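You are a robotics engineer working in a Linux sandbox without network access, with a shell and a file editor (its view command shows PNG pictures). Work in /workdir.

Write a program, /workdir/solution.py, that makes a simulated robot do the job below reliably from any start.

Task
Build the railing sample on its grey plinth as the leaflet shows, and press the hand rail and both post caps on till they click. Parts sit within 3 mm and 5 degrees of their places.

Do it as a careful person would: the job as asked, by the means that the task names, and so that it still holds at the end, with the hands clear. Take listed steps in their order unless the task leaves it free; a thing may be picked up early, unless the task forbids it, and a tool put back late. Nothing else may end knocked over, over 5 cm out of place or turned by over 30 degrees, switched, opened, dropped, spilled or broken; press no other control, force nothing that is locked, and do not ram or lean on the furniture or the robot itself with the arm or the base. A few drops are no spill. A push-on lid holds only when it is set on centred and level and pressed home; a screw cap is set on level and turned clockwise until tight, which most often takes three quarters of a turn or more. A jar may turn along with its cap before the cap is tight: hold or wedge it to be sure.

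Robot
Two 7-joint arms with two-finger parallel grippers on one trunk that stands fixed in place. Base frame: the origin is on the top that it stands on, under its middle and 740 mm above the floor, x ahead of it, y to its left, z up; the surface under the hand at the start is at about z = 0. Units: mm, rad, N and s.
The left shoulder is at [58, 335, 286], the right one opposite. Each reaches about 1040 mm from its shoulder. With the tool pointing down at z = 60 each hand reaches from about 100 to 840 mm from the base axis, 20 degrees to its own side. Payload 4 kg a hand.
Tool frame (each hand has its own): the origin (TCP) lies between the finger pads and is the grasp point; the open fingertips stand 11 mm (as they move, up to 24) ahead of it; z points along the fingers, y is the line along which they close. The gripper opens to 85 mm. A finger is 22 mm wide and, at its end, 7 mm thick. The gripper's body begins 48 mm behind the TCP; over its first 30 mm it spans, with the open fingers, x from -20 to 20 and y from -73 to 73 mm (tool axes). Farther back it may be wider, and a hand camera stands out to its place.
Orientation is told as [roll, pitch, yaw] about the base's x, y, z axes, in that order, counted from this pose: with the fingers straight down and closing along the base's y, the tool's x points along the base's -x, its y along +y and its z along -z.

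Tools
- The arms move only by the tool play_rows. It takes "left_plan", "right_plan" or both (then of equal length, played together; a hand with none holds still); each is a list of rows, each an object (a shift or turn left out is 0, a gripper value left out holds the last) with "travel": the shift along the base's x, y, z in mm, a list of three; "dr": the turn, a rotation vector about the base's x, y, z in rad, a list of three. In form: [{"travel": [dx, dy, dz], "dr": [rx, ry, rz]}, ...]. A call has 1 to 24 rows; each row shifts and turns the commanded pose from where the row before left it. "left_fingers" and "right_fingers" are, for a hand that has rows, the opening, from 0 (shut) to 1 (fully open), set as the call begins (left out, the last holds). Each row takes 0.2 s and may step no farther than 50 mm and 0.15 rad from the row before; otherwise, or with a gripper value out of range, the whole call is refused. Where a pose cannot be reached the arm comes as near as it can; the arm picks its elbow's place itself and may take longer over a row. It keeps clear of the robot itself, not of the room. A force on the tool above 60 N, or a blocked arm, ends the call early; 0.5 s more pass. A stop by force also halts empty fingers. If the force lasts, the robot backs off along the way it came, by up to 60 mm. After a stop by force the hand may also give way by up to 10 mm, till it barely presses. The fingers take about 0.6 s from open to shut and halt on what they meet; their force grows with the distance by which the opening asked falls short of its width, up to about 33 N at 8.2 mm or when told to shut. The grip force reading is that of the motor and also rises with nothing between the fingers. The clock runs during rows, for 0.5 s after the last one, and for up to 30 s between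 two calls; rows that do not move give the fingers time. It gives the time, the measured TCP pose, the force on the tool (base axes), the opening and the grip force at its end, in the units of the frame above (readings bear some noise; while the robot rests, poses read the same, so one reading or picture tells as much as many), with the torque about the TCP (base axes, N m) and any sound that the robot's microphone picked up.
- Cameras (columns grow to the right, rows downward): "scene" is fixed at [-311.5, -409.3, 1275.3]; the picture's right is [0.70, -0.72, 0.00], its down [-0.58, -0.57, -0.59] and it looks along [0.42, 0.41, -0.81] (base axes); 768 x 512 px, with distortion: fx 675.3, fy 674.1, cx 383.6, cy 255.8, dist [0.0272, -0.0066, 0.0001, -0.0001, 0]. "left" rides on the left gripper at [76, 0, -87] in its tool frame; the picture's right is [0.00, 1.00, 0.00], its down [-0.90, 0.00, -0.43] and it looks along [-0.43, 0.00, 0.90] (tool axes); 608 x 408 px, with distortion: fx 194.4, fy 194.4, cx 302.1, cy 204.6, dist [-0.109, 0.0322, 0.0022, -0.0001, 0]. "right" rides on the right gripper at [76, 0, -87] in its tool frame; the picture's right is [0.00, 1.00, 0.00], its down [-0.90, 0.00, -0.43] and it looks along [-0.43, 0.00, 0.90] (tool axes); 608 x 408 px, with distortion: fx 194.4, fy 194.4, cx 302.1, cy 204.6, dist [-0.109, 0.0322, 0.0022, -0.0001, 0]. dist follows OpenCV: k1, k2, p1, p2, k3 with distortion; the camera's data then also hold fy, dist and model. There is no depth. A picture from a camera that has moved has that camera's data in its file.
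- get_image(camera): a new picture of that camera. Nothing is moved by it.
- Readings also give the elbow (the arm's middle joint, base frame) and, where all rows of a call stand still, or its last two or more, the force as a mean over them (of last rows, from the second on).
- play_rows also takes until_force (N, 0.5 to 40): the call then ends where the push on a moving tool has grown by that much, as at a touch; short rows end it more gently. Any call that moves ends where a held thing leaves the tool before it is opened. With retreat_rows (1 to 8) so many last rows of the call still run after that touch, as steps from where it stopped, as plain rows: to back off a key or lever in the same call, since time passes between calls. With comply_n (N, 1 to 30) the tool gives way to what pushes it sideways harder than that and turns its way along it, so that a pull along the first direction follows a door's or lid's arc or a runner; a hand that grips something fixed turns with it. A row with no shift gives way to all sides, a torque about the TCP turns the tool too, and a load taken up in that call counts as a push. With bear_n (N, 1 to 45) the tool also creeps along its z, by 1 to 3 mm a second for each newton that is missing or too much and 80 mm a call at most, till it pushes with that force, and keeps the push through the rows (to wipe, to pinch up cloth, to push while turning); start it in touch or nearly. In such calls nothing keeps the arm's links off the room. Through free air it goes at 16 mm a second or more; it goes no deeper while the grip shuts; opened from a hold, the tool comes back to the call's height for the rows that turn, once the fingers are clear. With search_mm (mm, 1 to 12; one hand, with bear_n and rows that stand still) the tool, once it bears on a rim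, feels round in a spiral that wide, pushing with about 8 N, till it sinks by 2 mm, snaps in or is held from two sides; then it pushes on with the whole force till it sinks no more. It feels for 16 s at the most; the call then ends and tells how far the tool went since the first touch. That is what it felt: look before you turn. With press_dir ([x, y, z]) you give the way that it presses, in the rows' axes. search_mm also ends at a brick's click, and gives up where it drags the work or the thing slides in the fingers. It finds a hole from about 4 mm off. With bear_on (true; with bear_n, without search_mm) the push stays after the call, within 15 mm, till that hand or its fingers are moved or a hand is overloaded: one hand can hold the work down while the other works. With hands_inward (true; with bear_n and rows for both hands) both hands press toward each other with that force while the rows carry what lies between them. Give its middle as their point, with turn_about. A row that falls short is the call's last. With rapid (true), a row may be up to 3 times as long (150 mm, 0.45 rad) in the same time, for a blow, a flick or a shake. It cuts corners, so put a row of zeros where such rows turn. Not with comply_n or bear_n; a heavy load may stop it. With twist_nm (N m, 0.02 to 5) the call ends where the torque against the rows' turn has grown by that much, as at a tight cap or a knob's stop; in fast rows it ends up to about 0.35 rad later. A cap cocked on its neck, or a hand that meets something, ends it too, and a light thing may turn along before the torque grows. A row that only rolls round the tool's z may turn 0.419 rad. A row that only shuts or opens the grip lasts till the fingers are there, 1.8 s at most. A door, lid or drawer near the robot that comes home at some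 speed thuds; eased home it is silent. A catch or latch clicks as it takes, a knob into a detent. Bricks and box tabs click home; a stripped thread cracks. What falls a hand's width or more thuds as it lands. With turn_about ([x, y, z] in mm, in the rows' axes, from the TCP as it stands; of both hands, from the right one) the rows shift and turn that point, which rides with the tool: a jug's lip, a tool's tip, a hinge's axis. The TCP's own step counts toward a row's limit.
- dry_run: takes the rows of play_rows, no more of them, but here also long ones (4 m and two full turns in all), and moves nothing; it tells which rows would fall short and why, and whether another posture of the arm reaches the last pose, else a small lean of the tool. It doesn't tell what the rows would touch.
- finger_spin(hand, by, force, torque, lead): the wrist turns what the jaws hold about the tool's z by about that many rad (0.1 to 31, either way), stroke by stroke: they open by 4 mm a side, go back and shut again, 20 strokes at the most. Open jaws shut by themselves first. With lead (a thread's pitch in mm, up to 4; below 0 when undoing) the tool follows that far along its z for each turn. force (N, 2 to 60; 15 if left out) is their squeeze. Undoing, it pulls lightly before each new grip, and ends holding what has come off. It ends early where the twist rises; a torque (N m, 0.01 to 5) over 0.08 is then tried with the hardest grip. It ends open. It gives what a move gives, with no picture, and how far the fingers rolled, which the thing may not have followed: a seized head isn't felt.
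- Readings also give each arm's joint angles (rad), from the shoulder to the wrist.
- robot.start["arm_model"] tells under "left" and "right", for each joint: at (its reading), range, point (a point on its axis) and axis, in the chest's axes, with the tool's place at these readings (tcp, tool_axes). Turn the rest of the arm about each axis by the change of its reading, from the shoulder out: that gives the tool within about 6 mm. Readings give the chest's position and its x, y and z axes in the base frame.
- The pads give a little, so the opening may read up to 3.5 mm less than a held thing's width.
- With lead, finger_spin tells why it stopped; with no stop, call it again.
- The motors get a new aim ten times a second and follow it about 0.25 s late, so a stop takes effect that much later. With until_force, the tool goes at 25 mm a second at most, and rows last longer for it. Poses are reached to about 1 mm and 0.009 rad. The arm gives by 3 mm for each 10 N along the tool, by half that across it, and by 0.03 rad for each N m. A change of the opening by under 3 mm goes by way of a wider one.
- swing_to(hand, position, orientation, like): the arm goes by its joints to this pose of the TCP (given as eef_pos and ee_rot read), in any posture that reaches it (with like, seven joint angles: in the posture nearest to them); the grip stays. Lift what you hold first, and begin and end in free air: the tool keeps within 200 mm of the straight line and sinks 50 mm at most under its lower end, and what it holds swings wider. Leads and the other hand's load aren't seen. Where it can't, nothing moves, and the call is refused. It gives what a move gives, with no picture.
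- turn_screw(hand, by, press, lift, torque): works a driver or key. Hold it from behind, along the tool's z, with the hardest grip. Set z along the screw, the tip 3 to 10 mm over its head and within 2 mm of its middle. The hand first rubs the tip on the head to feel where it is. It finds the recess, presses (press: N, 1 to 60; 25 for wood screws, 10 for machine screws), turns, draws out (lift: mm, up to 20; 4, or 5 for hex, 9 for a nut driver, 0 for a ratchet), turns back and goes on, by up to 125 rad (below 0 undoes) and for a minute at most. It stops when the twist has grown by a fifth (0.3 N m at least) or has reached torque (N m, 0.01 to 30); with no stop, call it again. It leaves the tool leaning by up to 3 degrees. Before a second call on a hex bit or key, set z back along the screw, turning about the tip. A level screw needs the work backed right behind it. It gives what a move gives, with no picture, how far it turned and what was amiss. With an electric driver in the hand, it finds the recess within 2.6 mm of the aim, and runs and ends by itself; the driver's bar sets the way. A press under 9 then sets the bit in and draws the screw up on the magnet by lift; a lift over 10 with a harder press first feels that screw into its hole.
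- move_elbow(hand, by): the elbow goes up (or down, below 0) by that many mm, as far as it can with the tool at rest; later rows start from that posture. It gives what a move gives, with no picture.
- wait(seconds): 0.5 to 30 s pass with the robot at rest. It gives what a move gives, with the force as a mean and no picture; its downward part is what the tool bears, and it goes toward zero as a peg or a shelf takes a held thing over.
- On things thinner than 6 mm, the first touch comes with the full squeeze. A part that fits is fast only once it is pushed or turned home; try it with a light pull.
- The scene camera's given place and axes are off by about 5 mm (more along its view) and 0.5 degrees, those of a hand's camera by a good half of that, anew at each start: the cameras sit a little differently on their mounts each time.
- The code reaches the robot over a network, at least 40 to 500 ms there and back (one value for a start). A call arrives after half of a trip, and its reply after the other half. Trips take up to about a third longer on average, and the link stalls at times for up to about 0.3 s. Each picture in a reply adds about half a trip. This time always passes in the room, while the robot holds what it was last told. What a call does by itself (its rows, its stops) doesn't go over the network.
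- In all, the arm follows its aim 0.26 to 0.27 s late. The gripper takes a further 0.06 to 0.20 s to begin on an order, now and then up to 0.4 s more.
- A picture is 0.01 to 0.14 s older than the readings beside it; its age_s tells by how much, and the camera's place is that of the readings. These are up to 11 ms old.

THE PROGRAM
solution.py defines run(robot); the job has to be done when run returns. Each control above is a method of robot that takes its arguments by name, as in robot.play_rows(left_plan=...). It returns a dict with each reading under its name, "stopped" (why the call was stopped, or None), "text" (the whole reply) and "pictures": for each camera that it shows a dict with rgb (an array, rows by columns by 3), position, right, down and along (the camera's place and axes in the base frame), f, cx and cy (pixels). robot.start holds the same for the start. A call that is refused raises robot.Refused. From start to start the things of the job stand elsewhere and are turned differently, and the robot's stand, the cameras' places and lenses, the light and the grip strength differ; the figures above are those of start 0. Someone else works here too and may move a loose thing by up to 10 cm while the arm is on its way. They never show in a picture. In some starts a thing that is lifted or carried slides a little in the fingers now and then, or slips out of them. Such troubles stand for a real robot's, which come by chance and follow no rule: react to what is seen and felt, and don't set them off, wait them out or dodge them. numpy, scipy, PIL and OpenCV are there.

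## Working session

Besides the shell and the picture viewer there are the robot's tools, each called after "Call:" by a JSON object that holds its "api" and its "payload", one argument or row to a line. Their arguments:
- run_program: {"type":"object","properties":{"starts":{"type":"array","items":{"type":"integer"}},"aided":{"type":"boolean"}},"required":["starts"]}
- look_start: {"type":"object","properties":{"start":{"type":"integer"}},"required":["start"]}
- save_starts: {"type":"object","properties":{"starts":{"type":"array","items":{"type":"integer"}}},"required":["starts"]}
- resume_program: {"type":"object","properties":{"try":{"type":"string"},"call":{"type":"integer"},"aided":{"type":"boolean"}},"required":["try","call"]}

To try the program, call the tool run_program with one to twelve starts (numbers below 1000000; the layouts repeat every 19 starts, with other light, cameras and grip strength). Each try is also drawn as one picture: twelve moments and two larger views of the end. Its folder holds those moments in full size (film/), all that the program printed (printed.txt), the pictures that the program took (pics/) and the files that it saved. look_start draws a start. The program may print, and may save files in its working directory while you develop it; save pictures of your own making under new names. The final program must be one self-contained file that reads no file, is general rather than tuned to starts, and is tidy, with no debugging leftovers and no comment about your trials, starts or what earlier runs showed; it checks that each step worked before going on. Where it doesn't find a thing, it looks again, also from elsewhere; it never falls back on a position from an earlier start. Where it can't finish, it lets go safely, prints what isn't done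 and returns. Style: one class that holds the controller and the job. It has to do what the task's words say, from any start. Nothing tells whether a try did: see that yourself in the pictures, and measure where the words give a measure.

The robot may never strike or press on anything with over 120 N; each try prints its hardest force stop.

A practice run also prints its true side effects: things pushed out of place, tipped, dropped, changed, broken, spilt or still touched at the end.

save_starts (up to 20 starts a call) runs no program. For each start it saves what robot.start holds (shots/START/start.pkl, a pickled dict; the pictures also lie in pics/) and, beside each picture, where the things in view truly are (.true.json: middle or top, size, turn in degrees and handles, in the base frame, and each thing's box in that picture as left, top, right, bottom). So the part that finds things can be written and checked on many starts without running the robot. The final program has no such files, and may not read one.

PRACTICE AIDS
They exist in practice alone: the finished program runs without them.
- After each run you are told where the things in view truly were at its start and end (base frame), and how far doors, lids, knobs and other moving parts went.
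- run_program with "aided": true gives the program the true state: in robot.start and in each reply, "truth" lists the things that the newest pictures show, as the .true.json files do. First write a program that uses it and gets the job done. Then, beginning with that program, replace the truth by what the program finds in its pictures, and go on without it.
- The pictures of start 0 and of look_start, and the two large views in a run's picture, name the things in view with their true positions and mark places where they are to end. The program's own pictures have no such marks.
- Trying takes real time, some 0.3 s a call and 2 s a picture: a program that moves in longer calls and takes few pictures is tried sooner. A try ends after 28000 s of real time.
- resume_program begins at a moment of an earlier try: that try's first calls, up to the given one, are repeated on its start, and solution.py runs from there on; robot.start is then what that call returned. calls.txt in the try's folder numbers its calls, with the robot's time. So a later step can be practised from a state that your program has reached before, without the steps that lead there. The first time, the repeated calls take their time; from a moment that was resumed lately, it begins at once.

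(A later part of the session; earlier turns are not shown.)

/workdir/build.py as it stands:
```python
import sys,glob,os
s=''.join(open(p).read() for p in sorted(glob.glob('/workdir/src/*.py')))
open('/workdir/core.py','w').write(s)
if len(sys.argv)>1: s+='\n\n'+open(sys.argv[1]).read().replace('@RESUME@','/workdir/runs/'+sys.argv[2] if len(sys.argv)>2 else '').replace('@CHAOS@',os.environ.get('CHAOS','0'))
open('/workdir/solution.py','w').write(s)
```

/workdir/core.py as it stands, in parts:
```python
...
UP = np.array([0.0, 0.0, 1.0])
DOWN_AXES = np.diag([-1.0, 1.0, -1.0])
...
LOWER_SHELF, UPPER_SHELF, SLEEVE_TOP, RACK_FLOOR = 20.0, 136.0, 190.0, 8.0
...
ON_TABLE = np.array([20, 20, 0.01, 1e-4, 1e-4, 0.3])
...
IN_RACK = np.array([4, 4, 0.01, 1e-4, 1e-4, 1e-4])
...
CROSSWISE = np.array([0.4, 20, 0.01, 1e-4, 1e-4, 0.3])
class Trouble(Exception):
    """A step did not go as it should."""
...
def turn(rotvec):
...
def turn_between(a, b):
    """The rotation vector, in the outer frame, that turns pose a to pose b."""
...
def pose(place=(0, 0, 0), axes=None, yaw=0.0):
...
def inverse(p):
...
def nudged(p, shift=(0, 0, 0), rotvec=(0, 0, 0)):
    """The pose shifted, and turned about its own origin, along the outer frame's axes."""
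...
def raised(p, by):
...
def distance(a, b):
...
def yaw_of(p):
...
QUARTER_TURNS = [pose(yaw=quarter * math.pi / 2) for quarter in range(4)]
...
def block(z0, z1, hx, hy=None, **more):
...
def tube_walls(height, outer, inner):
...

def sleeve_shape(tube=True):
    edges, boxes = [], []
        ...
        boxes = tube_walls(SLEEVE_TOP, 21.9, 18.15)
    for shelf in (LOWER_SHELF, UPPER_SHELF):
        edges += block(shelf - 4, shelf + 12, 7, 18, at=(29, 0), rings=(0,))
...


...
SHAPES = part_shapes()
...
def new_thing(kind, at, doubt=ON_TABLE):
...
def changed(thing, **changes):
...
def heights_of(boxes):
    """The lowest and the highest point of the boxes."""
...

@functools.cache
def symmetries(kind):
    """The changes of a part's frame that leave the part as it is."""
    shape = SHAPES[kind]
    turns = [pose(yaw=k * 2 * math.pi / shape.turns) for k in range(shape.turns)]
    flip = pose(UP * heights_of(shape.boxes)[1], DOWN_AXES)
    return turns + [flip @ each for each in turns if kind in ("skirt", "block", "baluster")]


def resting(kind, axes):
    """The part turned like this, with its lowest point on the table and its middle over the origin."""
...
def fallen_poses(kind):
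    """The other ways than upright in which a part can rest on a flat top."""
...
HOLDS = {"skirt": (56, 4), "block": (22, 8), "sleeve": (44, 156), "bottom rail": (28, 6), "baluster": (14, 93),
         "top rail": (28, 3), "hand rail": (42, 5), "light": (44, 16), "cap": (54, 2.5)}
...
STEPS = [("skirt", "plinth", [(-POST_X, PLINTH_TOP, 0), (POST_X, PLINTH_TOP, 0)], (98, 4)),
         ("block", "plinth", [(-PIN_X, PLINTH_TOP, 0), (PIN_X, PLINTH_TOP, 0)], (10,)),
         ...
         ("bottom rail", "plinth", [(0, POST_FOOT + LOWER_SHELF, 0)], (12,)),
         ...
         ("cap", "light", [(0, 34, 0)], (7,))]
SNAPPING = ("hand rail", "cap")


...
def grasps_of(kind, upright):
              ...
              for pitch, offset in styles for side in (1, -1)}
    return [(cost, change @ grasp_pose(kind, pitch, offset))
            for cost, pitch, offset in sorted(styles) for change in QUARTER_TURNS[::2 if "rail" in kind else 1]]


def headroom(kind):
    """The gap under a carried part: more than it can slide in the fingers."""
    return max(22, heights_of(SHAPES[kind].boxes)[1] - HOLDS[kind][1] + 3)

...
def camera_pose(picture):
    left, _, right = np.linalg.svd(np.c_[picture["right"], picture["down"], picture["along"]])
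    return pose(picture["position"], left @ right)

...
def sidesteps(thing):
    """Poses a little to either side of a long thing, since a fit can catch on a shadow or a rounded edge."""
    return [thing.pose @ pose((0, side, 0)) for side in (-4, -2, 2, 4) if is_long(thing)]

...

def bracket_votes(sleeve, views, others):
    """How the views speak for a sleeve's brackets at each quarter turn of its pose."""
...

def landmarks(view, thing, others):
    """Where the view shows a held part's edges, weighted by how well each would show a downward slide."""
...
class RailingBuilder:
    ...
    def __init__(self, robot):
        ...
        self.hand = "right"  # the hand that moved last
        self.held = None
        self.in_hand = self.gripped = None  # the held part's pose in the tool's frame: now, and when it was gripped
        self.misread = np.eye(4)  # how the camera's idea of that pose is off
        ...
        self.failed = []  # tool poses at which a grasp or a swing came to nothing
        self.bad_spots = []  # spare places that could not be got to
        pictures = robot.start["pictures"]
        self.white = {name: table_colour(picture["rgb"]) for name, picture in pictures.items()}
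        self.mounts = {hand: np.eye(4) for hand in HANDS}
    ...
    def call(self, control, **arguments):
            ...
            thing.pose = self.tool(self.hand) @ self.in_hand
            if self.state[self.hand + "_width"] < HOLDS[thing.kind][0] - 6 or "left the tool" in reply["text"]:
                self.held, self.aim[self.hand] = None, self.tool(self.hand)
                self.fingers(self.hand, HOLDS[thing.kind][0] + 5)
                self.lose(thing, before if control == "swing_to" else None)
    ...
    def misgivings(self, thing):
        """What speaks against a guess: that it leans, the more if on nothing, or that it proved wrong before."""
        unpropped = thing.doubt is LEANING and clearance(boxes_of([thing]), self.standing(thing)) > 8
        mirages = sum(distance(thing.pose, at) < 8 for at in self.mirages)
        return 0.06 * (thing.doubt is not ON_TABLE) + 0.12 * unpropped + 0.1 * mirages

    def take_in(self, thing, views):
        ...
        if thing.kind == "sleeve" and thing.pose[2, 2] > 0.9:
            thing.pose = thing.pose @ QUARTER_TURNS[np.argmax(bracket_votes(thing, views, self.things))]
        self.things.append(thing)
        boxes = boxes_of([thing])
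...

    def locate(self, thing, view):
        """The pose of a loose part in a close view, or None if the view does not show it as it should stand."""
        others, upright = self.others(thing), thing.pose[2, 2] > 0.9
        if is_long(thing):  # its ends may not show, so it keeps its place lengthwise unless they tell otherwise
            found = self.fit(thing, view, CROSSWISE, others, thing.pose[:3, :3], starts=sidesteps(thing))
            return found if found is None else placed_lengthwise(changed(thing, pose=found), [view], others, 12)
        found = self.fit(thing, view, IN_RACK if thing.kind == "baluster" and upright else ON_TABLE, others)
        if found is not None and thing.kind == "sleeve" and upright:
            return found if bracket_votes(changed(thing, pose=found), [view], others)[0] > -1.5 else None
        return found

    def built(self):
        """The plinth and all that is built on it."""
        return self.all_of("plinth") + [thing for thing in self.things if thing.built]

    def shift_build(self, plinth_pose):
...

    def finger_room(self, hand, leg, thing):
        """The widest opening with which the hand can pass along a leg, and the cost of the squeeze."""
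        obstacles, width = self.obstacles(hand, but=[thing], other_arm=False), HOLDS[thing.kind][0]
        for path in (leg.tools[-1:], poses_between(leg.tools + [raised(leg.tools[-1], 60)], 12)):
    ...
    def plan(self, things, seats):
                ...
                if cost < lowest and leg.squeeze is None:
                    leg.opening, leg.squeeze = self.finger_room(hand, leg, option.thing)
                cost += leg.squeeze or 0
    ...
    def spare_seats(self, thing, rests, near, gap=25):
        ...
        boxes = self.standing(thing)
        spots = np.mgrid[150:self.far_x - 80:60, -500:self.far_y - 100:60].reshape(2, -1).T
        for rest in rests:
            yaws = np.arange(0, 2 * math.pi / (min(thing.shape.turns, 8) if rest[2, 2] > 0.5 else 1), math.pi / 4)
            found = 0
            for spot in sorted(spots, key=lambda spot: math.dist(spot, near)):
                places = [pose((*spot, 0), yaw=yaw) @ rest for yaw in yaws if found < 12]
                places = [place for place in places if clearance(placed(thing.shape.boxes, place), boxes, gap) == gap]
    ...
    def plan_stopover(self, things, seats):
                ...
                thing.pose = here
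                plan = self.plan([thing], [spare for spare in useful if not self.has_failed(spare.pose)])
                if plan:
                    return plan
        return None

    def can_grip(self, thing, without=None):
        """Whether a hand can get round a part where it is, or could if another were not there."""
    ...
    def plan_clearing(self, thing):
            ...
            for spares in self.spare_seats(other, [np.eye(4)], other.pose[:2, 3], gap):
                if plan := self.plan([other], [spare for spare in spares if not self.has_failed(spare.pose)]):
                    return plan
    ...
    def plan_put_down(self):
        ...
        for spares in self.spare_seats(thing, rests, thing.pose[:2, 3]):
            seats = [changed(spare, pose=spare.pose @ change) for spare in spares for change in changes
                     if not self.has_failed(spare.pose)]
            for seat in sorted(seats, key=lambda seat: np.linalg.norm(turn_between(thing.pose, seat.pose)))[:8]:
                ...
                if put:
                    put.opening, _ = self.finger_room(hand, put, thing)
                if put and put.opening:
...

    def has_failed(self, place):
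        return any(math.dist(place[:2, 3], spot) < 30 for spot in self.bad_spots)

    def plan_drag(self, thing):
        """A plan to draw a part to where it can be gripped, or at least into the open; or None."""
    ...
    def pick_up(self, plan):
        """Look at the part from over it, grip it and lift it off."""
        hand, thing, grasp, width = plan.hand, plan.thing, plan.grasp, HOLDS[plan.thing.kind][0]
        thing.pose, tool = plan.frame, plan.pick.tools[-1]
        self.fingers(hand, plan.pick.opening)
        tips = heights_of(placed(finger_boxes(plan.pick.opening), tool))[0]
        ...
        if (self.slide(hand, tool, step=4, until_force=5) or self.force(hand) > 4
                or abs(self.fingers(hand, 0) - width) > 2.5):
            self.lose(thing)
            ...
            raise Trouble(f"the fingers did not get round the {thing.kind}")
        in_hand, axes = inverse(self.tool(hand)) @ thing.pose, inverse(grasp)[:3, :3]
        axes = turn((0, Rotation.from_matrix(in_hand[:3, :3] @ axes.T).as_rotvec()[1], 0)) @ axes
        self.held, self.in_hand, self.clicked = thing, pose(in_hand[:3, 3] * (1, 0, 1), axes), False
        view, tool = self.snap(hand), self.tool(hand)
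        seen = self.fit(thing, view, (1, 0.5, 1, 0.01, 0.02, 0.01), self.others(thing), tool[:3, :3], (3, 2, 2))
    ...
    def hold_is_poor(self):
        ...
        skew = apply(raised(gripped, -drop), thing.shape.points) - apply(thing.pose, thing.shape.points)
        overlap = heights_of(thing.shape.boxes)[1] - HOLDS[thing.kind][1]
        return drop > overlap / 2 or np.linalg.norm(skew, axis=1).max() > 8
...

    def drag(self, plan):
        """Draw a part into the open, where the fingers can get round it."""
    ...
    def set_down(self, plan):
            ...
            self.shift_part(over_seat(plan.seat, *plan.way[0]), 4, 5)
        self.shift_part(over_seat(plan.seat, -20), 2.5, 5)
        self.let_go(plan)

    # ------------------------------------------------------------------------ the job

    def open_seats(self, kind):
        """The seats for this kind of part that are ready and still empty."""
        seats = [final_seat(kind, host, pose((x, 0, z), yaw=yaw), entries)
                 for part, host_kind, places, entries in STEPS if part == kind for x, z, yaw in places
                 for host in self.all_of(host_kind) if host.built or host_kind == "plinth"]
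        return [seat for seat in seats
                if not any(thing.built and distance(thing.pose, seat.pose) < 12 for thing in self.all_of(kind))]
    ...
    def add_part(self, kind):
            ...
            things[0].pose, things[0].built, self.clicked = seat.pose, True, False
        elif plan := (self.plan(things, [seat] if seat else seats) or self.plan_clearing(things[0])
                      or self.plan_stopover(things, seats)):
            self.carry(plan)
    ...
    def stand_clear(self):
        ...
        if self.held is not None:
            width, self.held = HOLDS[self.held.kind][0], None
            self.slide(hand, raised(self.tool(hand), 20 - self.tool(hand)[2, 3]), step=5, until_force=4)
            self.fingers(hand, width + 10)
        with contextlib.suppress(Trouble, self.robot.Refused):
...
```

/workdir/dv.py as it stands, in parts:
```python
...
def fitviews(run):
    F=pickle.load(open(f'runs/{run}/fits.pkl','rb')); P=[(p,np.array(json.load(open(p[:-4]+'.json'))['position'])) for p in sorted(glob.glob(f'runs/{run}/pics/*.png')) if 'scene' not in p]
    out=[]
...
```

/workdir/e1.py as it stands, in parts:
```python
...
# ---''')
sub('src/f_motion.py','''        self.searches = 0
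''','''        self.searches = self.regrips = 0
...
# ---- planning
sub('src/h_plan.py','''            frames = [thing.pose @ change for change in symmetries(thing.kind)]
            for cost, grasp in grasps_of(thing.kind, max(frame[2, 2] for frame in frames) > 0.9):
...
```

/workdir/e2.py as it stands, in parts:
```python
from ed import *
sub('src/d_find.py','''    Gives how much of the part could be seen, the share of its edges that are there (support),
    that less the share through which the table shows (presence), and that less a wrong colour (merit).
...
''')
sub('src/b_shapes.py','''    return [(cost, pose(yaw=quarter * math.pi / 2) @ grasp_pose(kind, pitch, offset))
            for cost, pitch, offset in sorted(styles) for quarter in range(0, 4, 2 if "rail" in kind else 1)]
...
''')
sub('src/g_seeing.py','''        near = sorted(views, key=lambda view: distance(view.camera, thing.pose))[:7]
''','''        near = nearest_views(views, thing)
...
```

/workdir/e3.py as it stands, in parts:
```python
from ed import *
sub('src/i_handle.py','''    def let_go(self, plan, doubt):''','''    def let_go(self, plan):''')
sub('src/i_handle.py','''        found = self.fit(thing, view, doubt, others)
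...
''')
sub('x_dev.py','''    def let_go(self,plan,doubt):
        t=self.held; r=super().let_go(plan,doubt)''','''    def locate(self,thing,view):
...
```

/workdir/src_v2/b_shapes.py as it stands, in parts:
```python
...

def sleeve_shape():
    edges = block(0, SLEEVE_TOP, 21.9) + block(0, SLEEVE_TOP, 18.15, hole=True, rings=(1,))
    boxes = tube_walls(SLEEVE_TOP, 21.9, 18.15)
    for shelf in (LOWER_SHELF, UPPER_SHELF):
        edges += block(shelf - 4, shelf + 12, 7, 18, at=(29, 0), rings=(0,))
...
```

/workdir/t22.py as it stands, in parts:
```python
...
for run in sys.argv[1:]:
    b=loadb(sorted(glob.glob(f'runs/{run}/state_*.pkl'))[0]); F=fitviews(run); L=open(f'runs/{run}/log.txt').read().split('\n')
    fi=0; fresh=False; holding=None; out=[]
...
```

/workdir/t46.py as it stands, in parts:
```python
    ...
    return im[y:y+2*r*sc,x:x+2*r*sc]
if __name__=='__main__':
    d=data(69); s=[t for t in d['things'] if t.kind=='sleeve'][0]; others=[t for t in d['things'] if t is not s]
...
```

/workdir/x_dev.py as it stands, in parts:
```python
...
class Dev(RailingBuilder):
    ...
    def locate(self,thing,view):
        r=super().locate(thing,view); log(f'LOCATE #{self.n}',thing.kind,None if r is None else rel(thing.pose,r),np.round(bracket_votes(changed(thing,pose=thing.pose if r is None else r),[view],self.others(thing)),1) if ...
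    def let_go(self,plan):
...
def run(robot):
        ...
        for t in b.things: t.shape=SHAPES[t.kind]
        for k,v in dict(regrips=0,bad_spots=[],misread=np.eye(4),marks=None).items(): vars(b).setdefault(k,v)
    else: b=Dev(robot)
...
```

```bash
cd /workdir; cat > e4.py <<'E'
from ed import *
sub('src/b_shapes.py','''    turns = [pose(yaw=k * 2 * math.pi / shape.turns) for k in range(shape.turns)]
    flip = pose(UP * heights_of(shape.boxes)[1], DOWN_AXES)
    return turns + [flip @ each for each in turns if kind in ("skirt", "block", "baluster")]
''','''    turns = [pose(yaw=k * 2 * math.pi / shape.turns) for k in range(shape.turns)]
    return turns + [flip(kind) @ each for each in turns if kind in ("skirt", "block", "baluster")]
''')
sub('src/b_shapes.py','''@functools.cache
def symmetries(kind):''','''def height_of(kind):
    return heights_of(SHAPES[kind].boxes)[1]


def flip(kind):
    """The change of a part's frame that swaps its top and its bottom."""
    return pose(UP * height_of(kind), DOWN_AXES)


@functools.cache
def symmetries(kind):''')
sub('src/b_shapes.py','''    return max(22, heights_of(SHAPES[kind].boxes)[1] - HOLDS[kind][1] + 3)''','''    return max(22, height_of(kind) - HOLDS[kind][1] + 3)''')
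sub('src/i_handle.py','''        overlap = heights_of(thing.shape.boxes)[1] - HOLDS[thing.kind][1]''','''        overlap = height_of(thing.kind) - HOLDS[thing.kind][1]''')
sub('src/b_shapes.py','''    return [(cost, change @ grasp_pose(kind, pitch, offset))
            for cost, pitch, offset in sorted(styles) for change in QUARTER_TURNS[::2 if "rail" in kind else 1]]
''','''    grasps = [(cost, change @ grasp_pose(kind, pitch, offset))
              for cost, pitch, offset in sorted(styles) for change in QUARTER_TURNS[::2 if "rail" in kind else 1]]
    if kind in DRILLED and not upright:  # on its side, it is held by its upper third
        side = inverse(fallen_poses(kind)[0])
        grasps += [(cost, side @ raised(grasp, 18 - HOLDS[kind][1])) for cost, grasp in grasps]
    return grasps


def grip_width(kind, grasp):
    return height_of(kind) if abs(grasp[2, 1]) > 0.9 else HOLDS[kind][0]


def on_its_side(thing):
    return thing.kind in DRILLED and abs(thing.pose[2, 1]) > 0.9
''')
sub('src/b_shapes.py','''SNAPPING = ("hand rail", "cap")
''','''SNAPPING, DRILLED = ("hand rail", "cap"), ("bottom rail", "top rail")
''')
sub('src/f_motion.py','''        self.in_hand = self.gripped = None ''','''        self.width = 0.0  # the held part's width between the fingers
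        self.in_hand = self.gripped = None ''')
sub('src/f_motion.py','''        self.bad_spots = []  # spare places that could not be got to
''','''        self.bad_spots = []  # spare places that could not be got to
        self.rolling = np.zeros(3)  # the side of a rail that was last rolled to the top
''')
sub('src/f_motion.py','''< HOLDS[thing.kind][0] - 6 or''','''< self.width - 6 or''')
sub('src/f_motion.py','''self.fingers(self.hand, HOLDS[thing.kind][0] + 5)''','''self.fingers(self.hand, self.width + 5)''')
sub('src/h_plan.py','''    def finger_room(self, hand, leg, thing):''','''    def finger_room(self, hand, leg, thing, grasp):''')
sub('src/h_plan.py','''other_arm=False), HOLDS[thing.kind][0]''','''other_arm=False), grip_width(thing.kind, grasp)''')
sub('src/h_plan.py','''self.finger_room(hand, leg, option.thing)''','''self.finger_room(hand, leg, option.thing, option.grasp)''')
sub('src/h_plan.py','''self.finger_room(hand, put, thing)''','''self.finger_room(hand, put, thing, grasp)''')
sub('src/h_plan.py','''if rest[2, 2] > 0.5 else 1), math.pi / 4)''','''if rest[2, 2] > 0.9 else 1), math.pi / 4)''')
sub('src/h_plan.py','''    def can_grip(self''','''    def plan_roll(self, thing):
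        """A plan to stand a rail that does not show its holes on an edge, so that it rolls on the same way; or None."""
        if on_its_side(thing):
            if thing.pose[:3, 2] @ self.rolling < 0:
                thing.pose = thing.pose @ flip(thing.kind)
            on_edge = raised(resting(thing.kind, turn((0.6, 0, 0))), 3)
            for spares in self.spare_seats(thing, [on_edge], thing.pose[:2, 3]):
                if plan := self.plan([thing], spares):
                    return plan
        return None

    def can_grip(self''')
# failed spots are left out in one place
sub('src/h_plan.py','''            for spot in sorted(spots, key=lambda spot: math.dist(spot, near)):
''','''            for spot in sorted(spots, key=lambda spot: math.dist(spot, near)):
''')
sub('src/h_plan.py','''        spots = np.mgrid[150:self.far_x - 80:60, -500:self.far_y - 100:60].reshape(2, -1).T
''','''        spots = [spot for spot in np.mgrid[150:self.far_x - 80:60, -500:self.far_y - 100:60].reshape(2, -1).T
                 if all(math.dist(spot, bad) > 30 for bad in self.bad_spots)]
''')
sub('src/h_plan.py','''                plan = self.plan([thing], [spare for spare in useful if not self.has_failed(spare.pose)])
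                if plan:
''','''                if plan := self.plan([thing], useful):
''')
sub('src/h_plan.py','''self.plan([other], [spare for spare in spares if not self.has_failed(spare.pose)])''','''self.plan([other], spares)''')
sub('src/h_plan.py','''for spare in spares for change in changes
                     if not self.has_failed(spare.pose)]''','''for spare in spares for change in changes]''')
between('src/h_plan.py','    def has_failed(','    def plan_drag(','')
sub('src/i_handle.py','''        hand, thing, grasp, width = plan.hand, plan.thing, plan.grasp, HOLDS[plan.thing.kind][0]
        thing.pose, tool = plan.frame, plan.pick.tools[-1]
''','''        hand, thing, grasp, tool = plan.hand, plan.thing, plan.grasp, plan.pick.tools[-1]
        thing.pose, self.width = plan.frame, grip_width(thing.kind, grasp)
''')
sub('src/i_handle.py','''abs(self.fingers(hand, 0) - width) > 2.5''','''abs(self.fingers(hand, 0) - self.width) > 2.5''')
sub('src/i_handle.py','''        in_hand, axes = inverse(self.tool(hand)) @ thing.pose, inverse(grasp)[:3, :3]
        axes = turn((0, Rotation.from_matrix(in_hand[:3, :3] @ axes.T).as_rotvec()[1], 0)) @ axes
        self.held, self.in_hand, self.clicked = thing, pose(in_hand[:3, 3] * (1, 0, 1), axes), False
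''','''        off = inverse(self.tool(hand)) @ thing.pose @ grasp  # the pads leave only a shift and a turn in their plane
        off = pose(off[:3, 3] * (1, 0, 1), turn(turn_between(np.eye(4), off) * (0, 1, 0)))
        self.held, self.in_hand, self.clicked = thing, off @ inverse(grasp), False
''')
sub('src/i_handle.py','''        self.shift_part(over_seat(plan.seat, -20), 2.5, 5)
        self.let_go(plan)
''','''        self.shift_part(over_seat(plan.seat, -20), 2.5, 5)
        (self.tip_over if abs(self.tool(plan.hand)[2, 1]) > 0.7 else self.let_go)(plan)

    def tip_over(self, plan):
        """Let a rail that stands on an edge tip over, and draw the fingers out from under it."""
        thing, self.held, self.rolling = self.held, None, self.held.pose[:3, 2]
        self.lose(thing)
        self.fingers(plan.hand, plan.put.opening)
        self.slide(plan.hand, self.aim[plan.hand] @ pose((0, 0, -25)), step=3)
        raise Trouble(f"the {thing.kind} had to be rolled over")
''')
sub('src/i_handle.py','''        elif plan := (self.plan(things, [seat] if seat else seats) or self.plan_clearing(things[0])
                      or self.plan_stopover(things, seats)):''','''        elif plan := (self.plan_roll(things[0]) or self.plan(things, [seat] if seat else seats)
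                      or self.plan_clearing(things[0]) or self.plan_stopover(things, seats)):''')
sub('src/i_handle.py','''            width, self.held = HOLDS[self.held.kind][0], None
''','''            self.held = None
''')
sub('src/i_handle.py','''self.fingers(hand, width + 10)''','''self.fingers(hand, self.width + 10)''')
sub('src/g_seeing.py','''self.fit(thing, view, CROSSWISE, others, thing.pose[:3, :3], starts=sidesteps(thing))''','''self.fit(thing, view, CROSSWISE, others, turn(UP * yaw_of(thing.pose)), starts=sidesteps(thing))''')
sub('src/d_find.py','''    return [thing.pose @ pose((0, side, 0)) for side in (-4, -2, 2, 4) if is_long(thing)]''','''    return [nudged(thing.pose, side * np.cross(UP, thing.pose[:3, 0])) for side in (-4, -2, 2, 4) if is_long(thing)]''')
sub('x_dev.py','''dict(regrips=0,''','''dict(width=0,rolling=np.zeros(3),regrips=0,''')
sub('dv.py','''dict(regrips=0,''','''dict(width=0,rolling=np.zeros(3),regrips=0,''')
E
python e4.py; python build.py x_dev.py; awk 'length>120' core.py
cat > t55.py <<'E'
from t46 import *
def trial(b,V,kind,p,tag):
    others=[t for t in b.things if t.kind!=kind]; out=[]
    for name,rest in (('up',np.eye(4)),('sideA',fallen_poses(kind)[0]),('sideB',pose(yaw=math.pi)@fallen_poses(kind)[0])):
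        t=new_thing(kind,p@rest); e=b.weigh(t,V,others); out.append(f'{name} {e.merit:.2f} {e.votes:.0f}')
    print(tag,kind,*out,sep=' | ')
b=RailingBuilder.__new__(RailingBuilder)
for n in (69,67,76,77,78,79,80,81):
    d=data(n); b.things=d['things']
    for k in DRILLED: trial(b,d['survey'],k,b.all_of(k)[0].pose,n)
for n,x,y in ((225,408,412),(240,367,409),(255,319,409),(270,368,410)):
    V,area,b.things=pickle.load(open(f'runs/027_start86/look_{n}.pkl','rb'))
    for v in V: v.image=v.image.astype(np.float32)
    trial(b,V,'bottom rail',pose((x,y,0)),n)
    trial(b,V,'top rail',b.all_of('top rail')[0].pose,n)
E
python t55.py
```

```text
69 | bottom rail | up 0.85 176 | sideA 0.77 122 | sideB 0.78 124
69 | top rail | up 0.64 94 | sideA 0.54 48 | sideB 0.50 31
67 | bottom rail | up 0.94 210 | sideA 0.85 153 | sideB 0.91 153
67 | top rail | up 0.74 139 | sideA 0.48 24 | sideB 0.48 31
76 | bottom rail | up 0.92 212 | sideA 0.84 150 | sideB 0.86 148
76 | top rail | up 0.73 134 | sideA 0.45 19 | sideB 0.44 13
77 | bottom rail | up 0.91 188 | sideA 0.80 130 | sideB 0.85 130
77 | top rail | up 0.75 124 | sideA 0.51 32 | sideB 0.51 35
78 | bottom rail | up 0.90 203 | sideA 0.78 136 | sideB 0.86 144
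78 | top rail | up 0.77 137 | sideA 0.48 28 | sideB 0.46 17
79 | bottom rail | up 0.83 152 | sideA 0.74 106 | sideB 0.78 103
79 | top rail | up 0.63 80 | sideA 0.54 44 | sideB 0.51 31
80 | bottom rail | up 0.86 170 | sideA 0.74 112 | sideB 0.80 113
80 | top rail | up 0.66 83 | sideA 0.48 24 | sideB 0.44 11
81 | bottom rail | up 0.93 200 | sideA 0.89 144 | sideB 0.83 143
81 | top rail | up 0.71 121 | sideA 0.44 11 | sideB 0.44 12
225 | bottom rail | up 0.14 -82 | sideA 0.12 -74 | sideB 0.19 -56
225 | top rail | up 0.71 90 | sideA 0.36 17 | sideB 0.38 25
240 | bottom rail | up 0.01 -118 | sideA -0.02 -104 | sideB -0.03 -106
240 | top rail | up 0.72 93 | sideA 0.38 19 | sideB 0.39 30
255 | bottom rail | up -0.00 -122 | sideA -0.04 -110 | sideB -0.04 -109
255 | top rail | up 0.62 69 | sideA 0.33 14 | sideB 0.36 27
270 | bottom rail | up -0.01 -128 | sideA -0.04 -110 | sideB -0.03 -110
270 | top rail | up 0.66 76 | sideA 0.28 14 | sideB 0.35 35
```

```bash
cd /workdir; sed -i 's/((225,408,412),(240,367,409),(255,319,409),(270,368,410))/((225,408,399),(240,367,423),(255,319,423),(270,368,423))/; s/for n in (69,67,76,77,78,79,80,81)/for n in ()/' t55.py; python t55.py | grep bottom
```

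```text
225 | bottom rail | up 0.62 69 | sideA 0.83 112 | sideB 0.78 99
240 | bottom rail | up 0.60 61 | sideA 0.77 94 | sideB 0.79 98
255 | bottom rail | up 0.61 66 | sideA 0.79 98 | sideB 0.81 103
270 | bottom rail | up 0.59 59 | sideA 0.76 91 | sideB 0.76 93
```

```bash
cd /workdir; cat > t56.py <<'E'
from t46 import *
def dv_(thing,views,others):
    x,y,_=np.abs(thing.shape.points).T
    keep=x>21.95 if thing.kind=='sleeve' else (x<120)&(y<13)
    e=evidence(changed(thing,shape=changed(thing.shape,lengths=thing.shape.lengths*keep)),views,others); return e
if __name__=='__main__':
  for n in (69,67,76,77,78,79,80,81):
    d=data(n)
    for s in [t for t in d['things'] if t.kind=='sleeve']:
        others=[t for t in d['things'] if t is not s]
        sc=lambda V,at:np.array([dv_(changed(s,pose=at@q),V,others).votes for q in QUARTER_TURNS]).round(1)
        out=[sc(d['survey'],s.pose),np.round(bracket_votes(s,d['survey'],others),1)]
        for c in d['close']:
            if c[1]=='sleeve' and distance(c[2],s.pose)<1 and c[0]=='pick':
                t=changed(s); refine([t],[c[3]],others); out+=[sc([c[3]],t.pose)]
        print(n,*out)
  for run in sorted(glob.glob('runs/027_*')):
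    run=run[5:]; N=[int(m) for m in re.findall(r'LOCATE #(\d+) (?:bottom|top) rail',open(f'runs/{run}/log.txt').read())]
    F=pickle.load(open(f'runs/{run}/fits.pkl','rb')); P=[(p,np.array(json.load(open(p[:-4]+'.json'))['position'])) for p in sorted(glob.glob(f'runs/{run}/pics/*.png')) if 'scene' not in p]; out=[]
    for n,kind,cam,own,T in F:
        if n in N:
            p=min((np.linalg.norm(x-cam[:3,3]),p) for p,x in P)[1]; v=picview(p,cam,own); T=[new_thing(k,a) for k,a in T]; e=dv_(T[0],[v],T[1:]); out.append(f'{kind} {e.presence:.2f} {e.votes:.0f}')
    print(run,*out,sep=' | ')
E
python t56.py; grep -h "LOCATE.*sleeve" runs/027*/log.txt | sed 's/.*\[/[/' | tr '\n' ' '; grep -h "LOCATE.*rail" runs/027*/log.txt | cut -d' ' -f3-7 | tr '\n' ';'
```

```text
69 [ 0.   7.7 -7.  -5.4] [ 0.1  7.7 -9.3 -6.9] [-0.   2.7 -4.1 -3.3]
69 [ 21.  -20.1  -9.3  -1.7] [ 20.4 -25.9 -11.6  -2. ] [ 3.5 -3.  -0.  -2.8]
67 [ 30.4 -27.5 -13.8  -1.6] [ 30.4 -33.4 -17.   -2.9] [ 1.9 -0.  -3.  -2.2]
67 [ 18.1  -2.5 -18.1 -21.5] [ 18.1  -5.1 -23.3 -26.8] [ 2.1 -2.4 -3.1 -0. ]
76 [  5.1  -6.4 -24.1  -9. ] [  3.7 -10.4 -31.1 -11.9] [-0.  -3.2 -5.  -2. ]
76 [ 12.3  -6.8 -13.9 -18.4] [ 12.3  -8.9 -19.1 -23.4] [ 2.9 -4.6 -2.3 -0. ]
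77 [ 34.4 -21.9  -1.9 -11.4] [ 34.4 -27.5  -2.6 -14.9] [ 3.2 -4.  -2.6 -0. ]
77 [ 17.2  -5.9  -5.9 -14.3] [ 17.2  -7.3  -8.2 -18.4] [ 3.5 -3.4 -1.7 -0. ]
78 [  9.3 -10.9  -5.2   0.9] [  9.3 -12.9  -7.4  -0.2] [-0.  -3.9 -0.3 -3.6]
78 [ 22.1  -1.2 -12.3 -16.8] [ 22.1  -1.7 -15.9 -21.1] [-0.  -1.9 -3.  -2.8]
79 [ 11.7  -8.1 -22.3 -17.2] [ 11.7 -11.7 -28.1 -21.2] [ 6.  -2.6 -0.  -2.5]
79 [  5.6 -11.4 -17.7 -11.1] [  5.6 -14.9 -21.  -14.5] [ 2.7 -2.9 -0.  -3.5]
80 [ 10.7  -4.1 -15.2 -17.7] [ 10.7  -5.9 -20.5 -23.6] [ 5.1 -0.7 -0.  -3. ]
80 [ 21.5 -21.8 -11.2  -2.5] [ 21.5 -26.6 -15.2  -3.7] [-0.  -2.9 -2.8 -1.2]
81 [ 11.2 -16.1 -29.4 -10.4] [ 11.2 -20.9 -35.6 -15.8] [ 3.3 -0.  -2.7 -3.7]
81 [  5.1  -5.7 -16.4 -11.1] [  5.1  -6.6 -18.7 -13.1] [ 5.3 -2.9 -0.  -2.1]
027_start67 | bottom rail 0.89 24 | top rail 0.77 18 | top rail 0.78 19
027_start69 | bottom rail 0.84 22 | top rail 0.87 24
027_start82 | bottom rail 0.87 23 | top rail 0.87 23
027_start83 | bottom rail 0.82 21 | top rail 0.90 25
027_start84 | bottom rail 0.85 22 | top rail 0.88 24
027_start85 | bottom rail 0.86 23 | top rail 0.85 22
027_start86 | bottom rail 0.83 22
027_start87 | bottom rail 0.85 22 | top rail 0.89 24
027_start88 | bottom rail 0.87 23 | top rail 0.78 18
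027_start89 | bottom rail 0.83 22 | top rail 0.89 25
027_start90 | bottom rail 0.82 21 | top rail 0.71 15
027_start91 | bottom rail 0.83 23 | top rail 0.86 22
[ 4.1 -3.7 -0.  -2. ] [ 2.3 -2.9 -4.  -0. ] [-0.  -1.9 -5.1 -3.8] [-0.  -3.4 -5.7 -2.4] [ 7.8 -3.5 -0.  -4.2] [-0.  -3.8 -2.7 -3.1] [-0.  -3.6 -3.5 -3.3] [-0.  -4.3 -2.9 -3.9] [ 6.4 -3.7 -0.  -4.1] [ 3.6 -2.2 -0.  -2.3] [ 1.6 -0.  -4.1 -4.6] [ 7.  -3.1 -0.  -2.5] [ 2.3 -6.3 -4.1 -0. ] [-0.  -3.  -4.7 -1. ] [ 4.9 -3.3 -5.4 -0. ] [-0.  -2.  -5.5 -2.3] [ 4.8 -3.  -0.  -3.5] [-0.  -2.5 -5.4 -3.9] [ 3.7 -5.2 -4.1 -0. ] [-0.  -3.5 -3.5 -2.2] [ 7.8 -3.3 -0.  -4. ] [ 3.3 -3.7 -4.2 -0. ] [-0.  -4.  -4.2 -3.3] [ 3.5 -0.  -0.9 -4.7] [ 3.6 -4.7 -0.  -5. ] [ 3.3 -0.  -4.3 -5.4] [ 6.3 -3.2 -0.  -3.9] bottom rail (-0.1 0.1 0.0)(-0.0;top rail (0.2 0.2 0.0)(-0.0;top rail (-0.4 -0.1 0.0)(0.0;hand rail (-0.5 -0.1 -0.0)(0.0;bottom rail (-0.1 0.8 0.0)(-0.0;top rail (-0.1 -0.7 0.0)(0.0;hand rail (0.0 -1.5 -0.0)(-0.0;bottom rail (-0.1 0.6 0.0)(-0.0;top rail (-0.2 0.3 0.0)(-0.0;hand rail (-0.1 -0.5 -0.0)(0.0;bottom rail (-0.5 0.8 0.0)(-0.0;top rail (0.0 0.2 0.0)(-0.0;hand rail (-0.1 -0.4 -0.0)(0.0;bottom rail (-0.1 0.2 0.0)(0.0;top rail (-0.6 -0.1 0.0)(-0.0;hand rail (-0.3 -0.9 -0.0)(0.0;bottom rail (-0.2 0.3 -0.0)(-0.0;top rail (0.0 0.1 0.0)(-0.0;hand rail (-0.1 -0.8 -0.0)(0.0;bottom rail (-0.3 0.3 0.0)(-0.0;bottom rail (-0.2 0.3 0.0)(-0.0;top rail (-0.3 -0.4 0.0)(-0.0;hand rail (-0.3 -1.7 -0.0)(0.0;bottom rail (-0.2 0.7 0.0)(-0.0;top rail (-0.2 0.4 0.0)(-0.0;hand rail (-0.2 -1.1 0.0)(0.0;bottom rail (-0.2 0.5 0.0)(-0.0;top rail (-0.1 -0.5 0.0)(0.0;hand rail (0.3 -0.6 -0.0)(0.0;bottom rail (-0.3 0.6 0.0)(-0.0;top rail (-0.0 0.4 0.0)(0.0;hand rail (0.1 0.2 -0.0)(-0.0;hand rail (0.0 0.2 -0.0)(-0.0;hand rail (0.4 -1.4 -0.0)(0.0;bottom rail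 (-0.0 0.3 0.0)(-0.0;top rail (-0.2 -0.0 0.0)(-0.0;hand rail (-0.4 -1.6 -0.0)(0.0;
```

```bash
cd /workdir; cat > e5.py <<'E'
from ed import *
between('src/d_find.py','def bracket_votes(','def landmarks(','''def detail_votes(thing, views, others):
    """How the views speak for the details that tell a part's sides apart: a sleeve's brackets, a rail's holes."""
    x, y, _ = np.abs(thing.shape.points).T
    details = x > 21.95 if thing.kind == "sleeve" else (x < 120) & (y < 13) & (thing.kind in DRILLED)
    shape = changed(thing.shape, lengths=thing.shape.lengths * details)
    return evidence(changed(thing, shape=shape), views, others).votes


''')
between('src/b_shapes.py','def sleeve_shape(','    for shelf in','''def sleeve_shape():
    edges = block(0, SLEEVE_TOP, 21.9) + block(0, SLEEVE_TOP, 18.15, hole=True, rings=(1,))
    boxes = tube_walls(SLEEVE_TOP, 21.9, 18.15)
''')
sub('src/g_seeing.py','''            thing.pose = thing.pose @ QUARTER_TURNS[np.argmax(bracket_votes(thing, views, self.things))]
''','''            thing = max((changed(thing, pose=thing.pose @ change) for change in QUARTER_TURNS),
                        key=lambda trial: detail_votes(trial, views, self.things))
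''')
between('src/g_seeing.py','    def locate(','    def built(','''    def locate(self, thing, view):
        """The pose of a loose part in a close view, or None if the view does not show it as it should stand."""
        others, upright = self.others(thing), thing.pose[2, 2] > 0.9
        if is_long(thing):  # its ends may not show, so it keeps its place lengthwise unless they tell otherwise
            found = self.fit(thing, view, CROSSWISE, others, turn(UP * yaw_of(thing.pose)), starts=sidesteps(thing))
        else:
            found = self.fit(thing, view, IN_RACK if thing.kind == "baluster" and upright else ON_TABLE, others)
        if found is None:
            return None
        found = placed_lengthwise(changed(thing, pose=found), [view], others, 12)
        if upright and detail_votes(changed(thing, pose=found), [view], others) < -1.5:
            return found @ fallen_poses(thing.kind)[0] if thing.kind in DRILLED else None
        return found

''')
sub('src/g_seeing.py','''        """What speaks against a guess: that it leans, the more if on nothing, or that it proved wrong before."""
''','''        """What speaks against a guess: that it leans, the more if on nothing, hides its holes, or proved wrong."""
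''')
sub('src/g_seeing.py','''0.06 * (thing.doubt is not ON_TABLE) +''','''0.06 * (thing.doubt is not ON_TABLE or on_its_side(thing)) +''')
sub('x_dev.py','''np.round(bracket_votes(changed(thing,pose=thing.pose if r is None else r),[view],self.others(thing)),1) if thing.kind=='sleeve' else ''''','''round(detail_votes(changed(thing,pose=thing.pose if r is None else r),[view],self.others(thing)),1)''')
sub('x_dev.py','''    def drag(self''','''    def tip_over(self,plan):
        log(f'TIP #{self.n}',self.held.kind,vec(self.held.pose[:3,3]),vec(self.held.pose[:3,2])); self.snap('scene'); super().tip_over(plan)
    def drag(self''')
E
python e5.py; python build.py x_dev.py; awk 'length>120' core.py; grep -n "LOCATE" x_dev.py
cat > t57.py <<'E'
from t31 import *
rng=np.random.default_rng(1)
for run in sorted(glob.glob('runs/027_*')):
    for kind in DRILLED:
        for f in states(run[5:]):
            b=loadb(f)
            if b.open_seats(kind) and next(k for k,*_ in STEPS if b.open_seats(k))==kind and b.all_of(kind) and b.held is None: break
        else: continue
        t=b.all_of(kind)[0]; p0=t.pose; out=[]
        for yaw in (0,math.pi):
            t.pose=p0@pose(yaw=yaw)@fallen_poses(kind)[0]; t0=time.time(); p=b.plan_roll(t)
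            out.append('NONE' if p is None else f'{p.hand[0]} {p.seat.pose[:2,3].round()} c{p.cost:.1f} o{p.put.opening} z{(p.seat.pose@p.grasp)[2,2]:.2f}'); out.append(f'{time.time()-t0:.1f}s')
        print(run,kind,p0[:2,3].round(),*out,flush=True)
E
python t57.py
```

```text
96:        r=super().locate(thing,view); log(f'LOCATE #{self.n}',thing.kind,None if r is None else rel(thing.pose,r),round(detail_votes(changed(thing,pose=thing.pose if r is None else r),[view],self.others(thing)),1)''); return r
runs/027_start67 bottom rail [407. 425.] l [502. 460.] c5.9 o37.0 z-0.54 0.1s l [502. 520.] c4.3 o37.0 z-0.56 0.1s
runs/027_start67 top rail [333. 522.] l [330. 515.] c4.7 o28.0 z-0.56 0.2s l [330. 515.] c2.8 o28.0 z-0.56 0.1s
runs/027_start69 bottom rail [353. 574.] l [565. 215.] c1.1 o37.0 z-0.56 1.7s l [565. 215.] c1.2 o37.0 z-0.56 1.7s
runs/027_start69 top rail [314. 646.] l [266. 584.] c2.1 o28.0 z-0.56 1.2s l [266. 584.] c2.8 o28.0 z-0.55 1.4s
runs/027_start82 bottom rail [335. 717.] l [205. 755.] c3.0 o37.0 z-0.55 0.1s l [205. 755.] c2.8 o37.0 z-0.55 0.1s
runs/027_start82 top rail [397. 792.] l [390. 755.] c5.6 o28.0 z-0.54 0.3s l [390. 755.] c6.4 o28.0 z-0.54 0.3s
runs/027_start83 bottom rail [383. 220.] l [330. 212.] c3.9 o37.0 z-0.56 1.1s l [330. 212.] c5.2 o37.0 z-0.56 1.2s
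runs/027_start83 top rail [390. 323.] l [330. 275.] c2.7 o28.0 z-0.55 0.5s l [390. 275.] c5.7 o28.0 z-0.54 0.2s
runs/027_start84 bottom rail [332. 410.] l [150. 212.] c2.7 o37.0 z-0.56 0.6s l [150. 212.] c2.7 o37.0 z-0.56 0.6s
runs/027_start84 top rail [392. 518.] l [390. 515.] c7.7 o28.0 z-0.54 0.4s l [390. 515.] c4.6 o28.0 z-0.54 0.2s
runs/027_start85 bottom rail [395. 423.] l [215. 335.] c2.6 o37.0 z-0.56 0.4s l [215. 335.] c0.7 o37.0 z-0.56 0.3s
runs/027_start85 top rail [358. 491.] l [330. 455.] c6.4 o28.0 z-0.56 0.3s l [330. 455.] c3.8 o28.0 z-0.56 0.2s
runs/027_start86 bottom rail [406. 425.] l [502. 460.] c5.7 o37.0 z-0.54 0.1s l [502. 520.] c4.1 o37.0 z-0.56 0.1s
runs/027_start87 bottom rail [351. 324.] r [262. 220.] c8.3 o37.0 z-0.56 0.4s r [262. 160.] c5.6 o37.0 z-0.56 0.7s
runs/027_start87 top rail [402. 388.] l [330. 335.] c3.8 o28.0 z-0.56 0.2s l [270. 335.] c3.1 o28.0 z-0.56 0.4s
runs/027_start88 bottom rail [353. 573.] l [505. 165.] c3.1 o37.0 z-0.56 2.1s l [505. 165.] c4.6 o37.0 z-0.56 2.3s
runs/027_start88 top rail [314. 646.] l [330. 635.] c6.6 o28.0 z-0.54 0.3s l [330. 635.] c5.5 o28.0 z-0.54 0.3s
runs/027_start89 bottom rail [340. 792.] l [202. 640.] c0.9 o37.0 z-0.56 0.4s l [202. 640.] c1.3 o37.0 z-0.56 0.4s
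runs/027_start89 top rail [353. 857.] l [334. 816.] c1.1 o28.0 z-0.56 0.1s l [334. 876.] c0.8 o28.0 z-0.56 0.1s
runs/027_start90 bottom rail [263. 361.] l [562.  40.] c7.6 o37.0 z-0.56 1.9s l [565.  35.] c3.1 o37.0 z-0.55 2.6s
runs/027_start90 top rail [330. 424.] l [270. 395.] c6.3 o28.0 z-0.56 0.6s l [270. 395.] c3.5 o28.0 z-0.55 0.8s
runs/027_start91 bottom rail [386. 409.] l [155. 215.] c3.3 o37.0 z-0.56 0.2s l [150. 212.] c3.4 o37.0 z-0.56 0.5s
runs/027_start91 top rail [373. 491.] l [330. 455.] c4.3 o28.0 z-0.56 0.5s l [390. 455.] c5.8 o28.0 z-0.54 0.3s
```

```bash
cd /workdir; sed -i "s/self.others(thing)),1)''); return r/self.others(thing)),1)); return r/" x_dev.py; cat > cn.py <<'E'
import sys
L=[l for l in open(f'/workdir/runs/{sys.argv[1]}/calls.txt')]
n=0
for l in L:
    if l.strip() and l.split()[0].rstrip(':').isdigit() and 'dry_run' not in l:
        n+=1
        if n==int(sys.argv[2]): print(l[:160])
E
head -3 runs/027_start86/calls.txt | cut -c1-200; python cn.py 027_start86 217; grep "#217" runs/027_start86/log.txt; python build.py x_dev.py 027_start86/state_217.pkl
```

```text
1 1.6 s play_rows
2 2.8 s play_rows
3 7.3 s swing_to
235 397.8 s play_rows

  #217 398s  l d=(-0.8 -0.1 44.4) > (404.7 425.0 233.4) F(-1.2 0.5 -0.1) w 32.5 
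LOOK #217 [[407.0, 424.0]]
```

Call:
{"api": "resume_program", "payload": {
  "try": "027_start86",
  "call": 235
}}

```text
start 86: the program ran to its end; ended at 1127 s after 408 calls; force stops 0; side effects: none; picture: runs/028_start86/film.png
truly, at the start (base frame, mm): post skirt middle [130.0, 246.0, 9.0], turned -72.0 degrees; post sleeve middle [495.0, 227.0, 95.0], turned 122.0 degrees; foot block middle [187.0, 164.0, 12.0], turned 46.0 degrees; amber post light middle [301.0, -337.0, 21.0], turned -18.0 degrees; post skirt middle [480.0, -94.0, 9.0], turned -66.0 degrees; post sleeve middle [616.0, 80.0, 95.0], turned -42.0 degrees; foot block middle [214.0, -131.0, 12.0], turned 74.0 degrees; amber post light middle [227.0, 41.0, 21.0], turned 159.0 degrees; thick bottom rail middle [407.0, 425.0, 14.0], turned 0.0 degrees; silver top rail middle [333.0, 523.0, 9.0], turned -14.0 degrees; black baluster middle [382.0, -186.0, 71.0], turned -121.0 degrees; black baluster middle [413.0, -204.0, 71.0], turned -121.0 degrees; black baluster middle [444.0, -223.0, 71.0], turned -121.0 degrees; black baluster middle [475.0, -241.0, 71.0], turned -121.0 degrees; black baluster middle [506.0, -259.0, 71.0], turned -121.0 degrees; black baluster middle [537.0, -278.0, 71.0], turned -121.0 degrees
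truly, at the end (base frame, mm): post skirt middle [387.0, 320.0, 37.0], turned -90.0 degrees; post sleeve middle [387.0, 27.0, 127.0], turned 90.0 degrees; foot block middle [387.0, 225.0, 40.0], turned 0.0 degrees; amber post light middle [387.0, 320.0, 231.0], turned 90.0 degrees; post skirt middle [387.0, 20.0, 37.0], turned 0.0 degrees; post sleeve middle [387.0, 313.0, 127.0], turned -90.0 degrees; foot block middle [386.0, 115.0, 40.0], turned 90.0 degrees; amber post light middle [388.0, 20.0, 231.0], turned 180.0 degrees; thick bottom rail middle [387.0, 171.0, 65.0], turned 90.0 degrees; black baluster middle [388.0, 139.0, 120.0], turned -118.0 degrees; black baluster middle [387.0, 263.0, 120.0], turned -112.0 degrees; black baluster middle [388.0, 171.0, 120.0], turned -30.0 degrees; black baluster middle [387.0, 232.0, 120.0], turned -45.0 degrees; black baluster middle [387.0, 201.0, 120.0], turned -55.0 degrees; post cap middle [387.0, 320.0, 257.0], turned 90.0 degrees; post cap middle [388.0, 20.0, 257.0], turned 90.0 degrees
Trying again: no bottom rail is to be found.
Trying again: the bottom rail had to be rolled over.
Trying again: the cap had to be drawn into the open.
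The railing is built.
built 20 cpu 37
```

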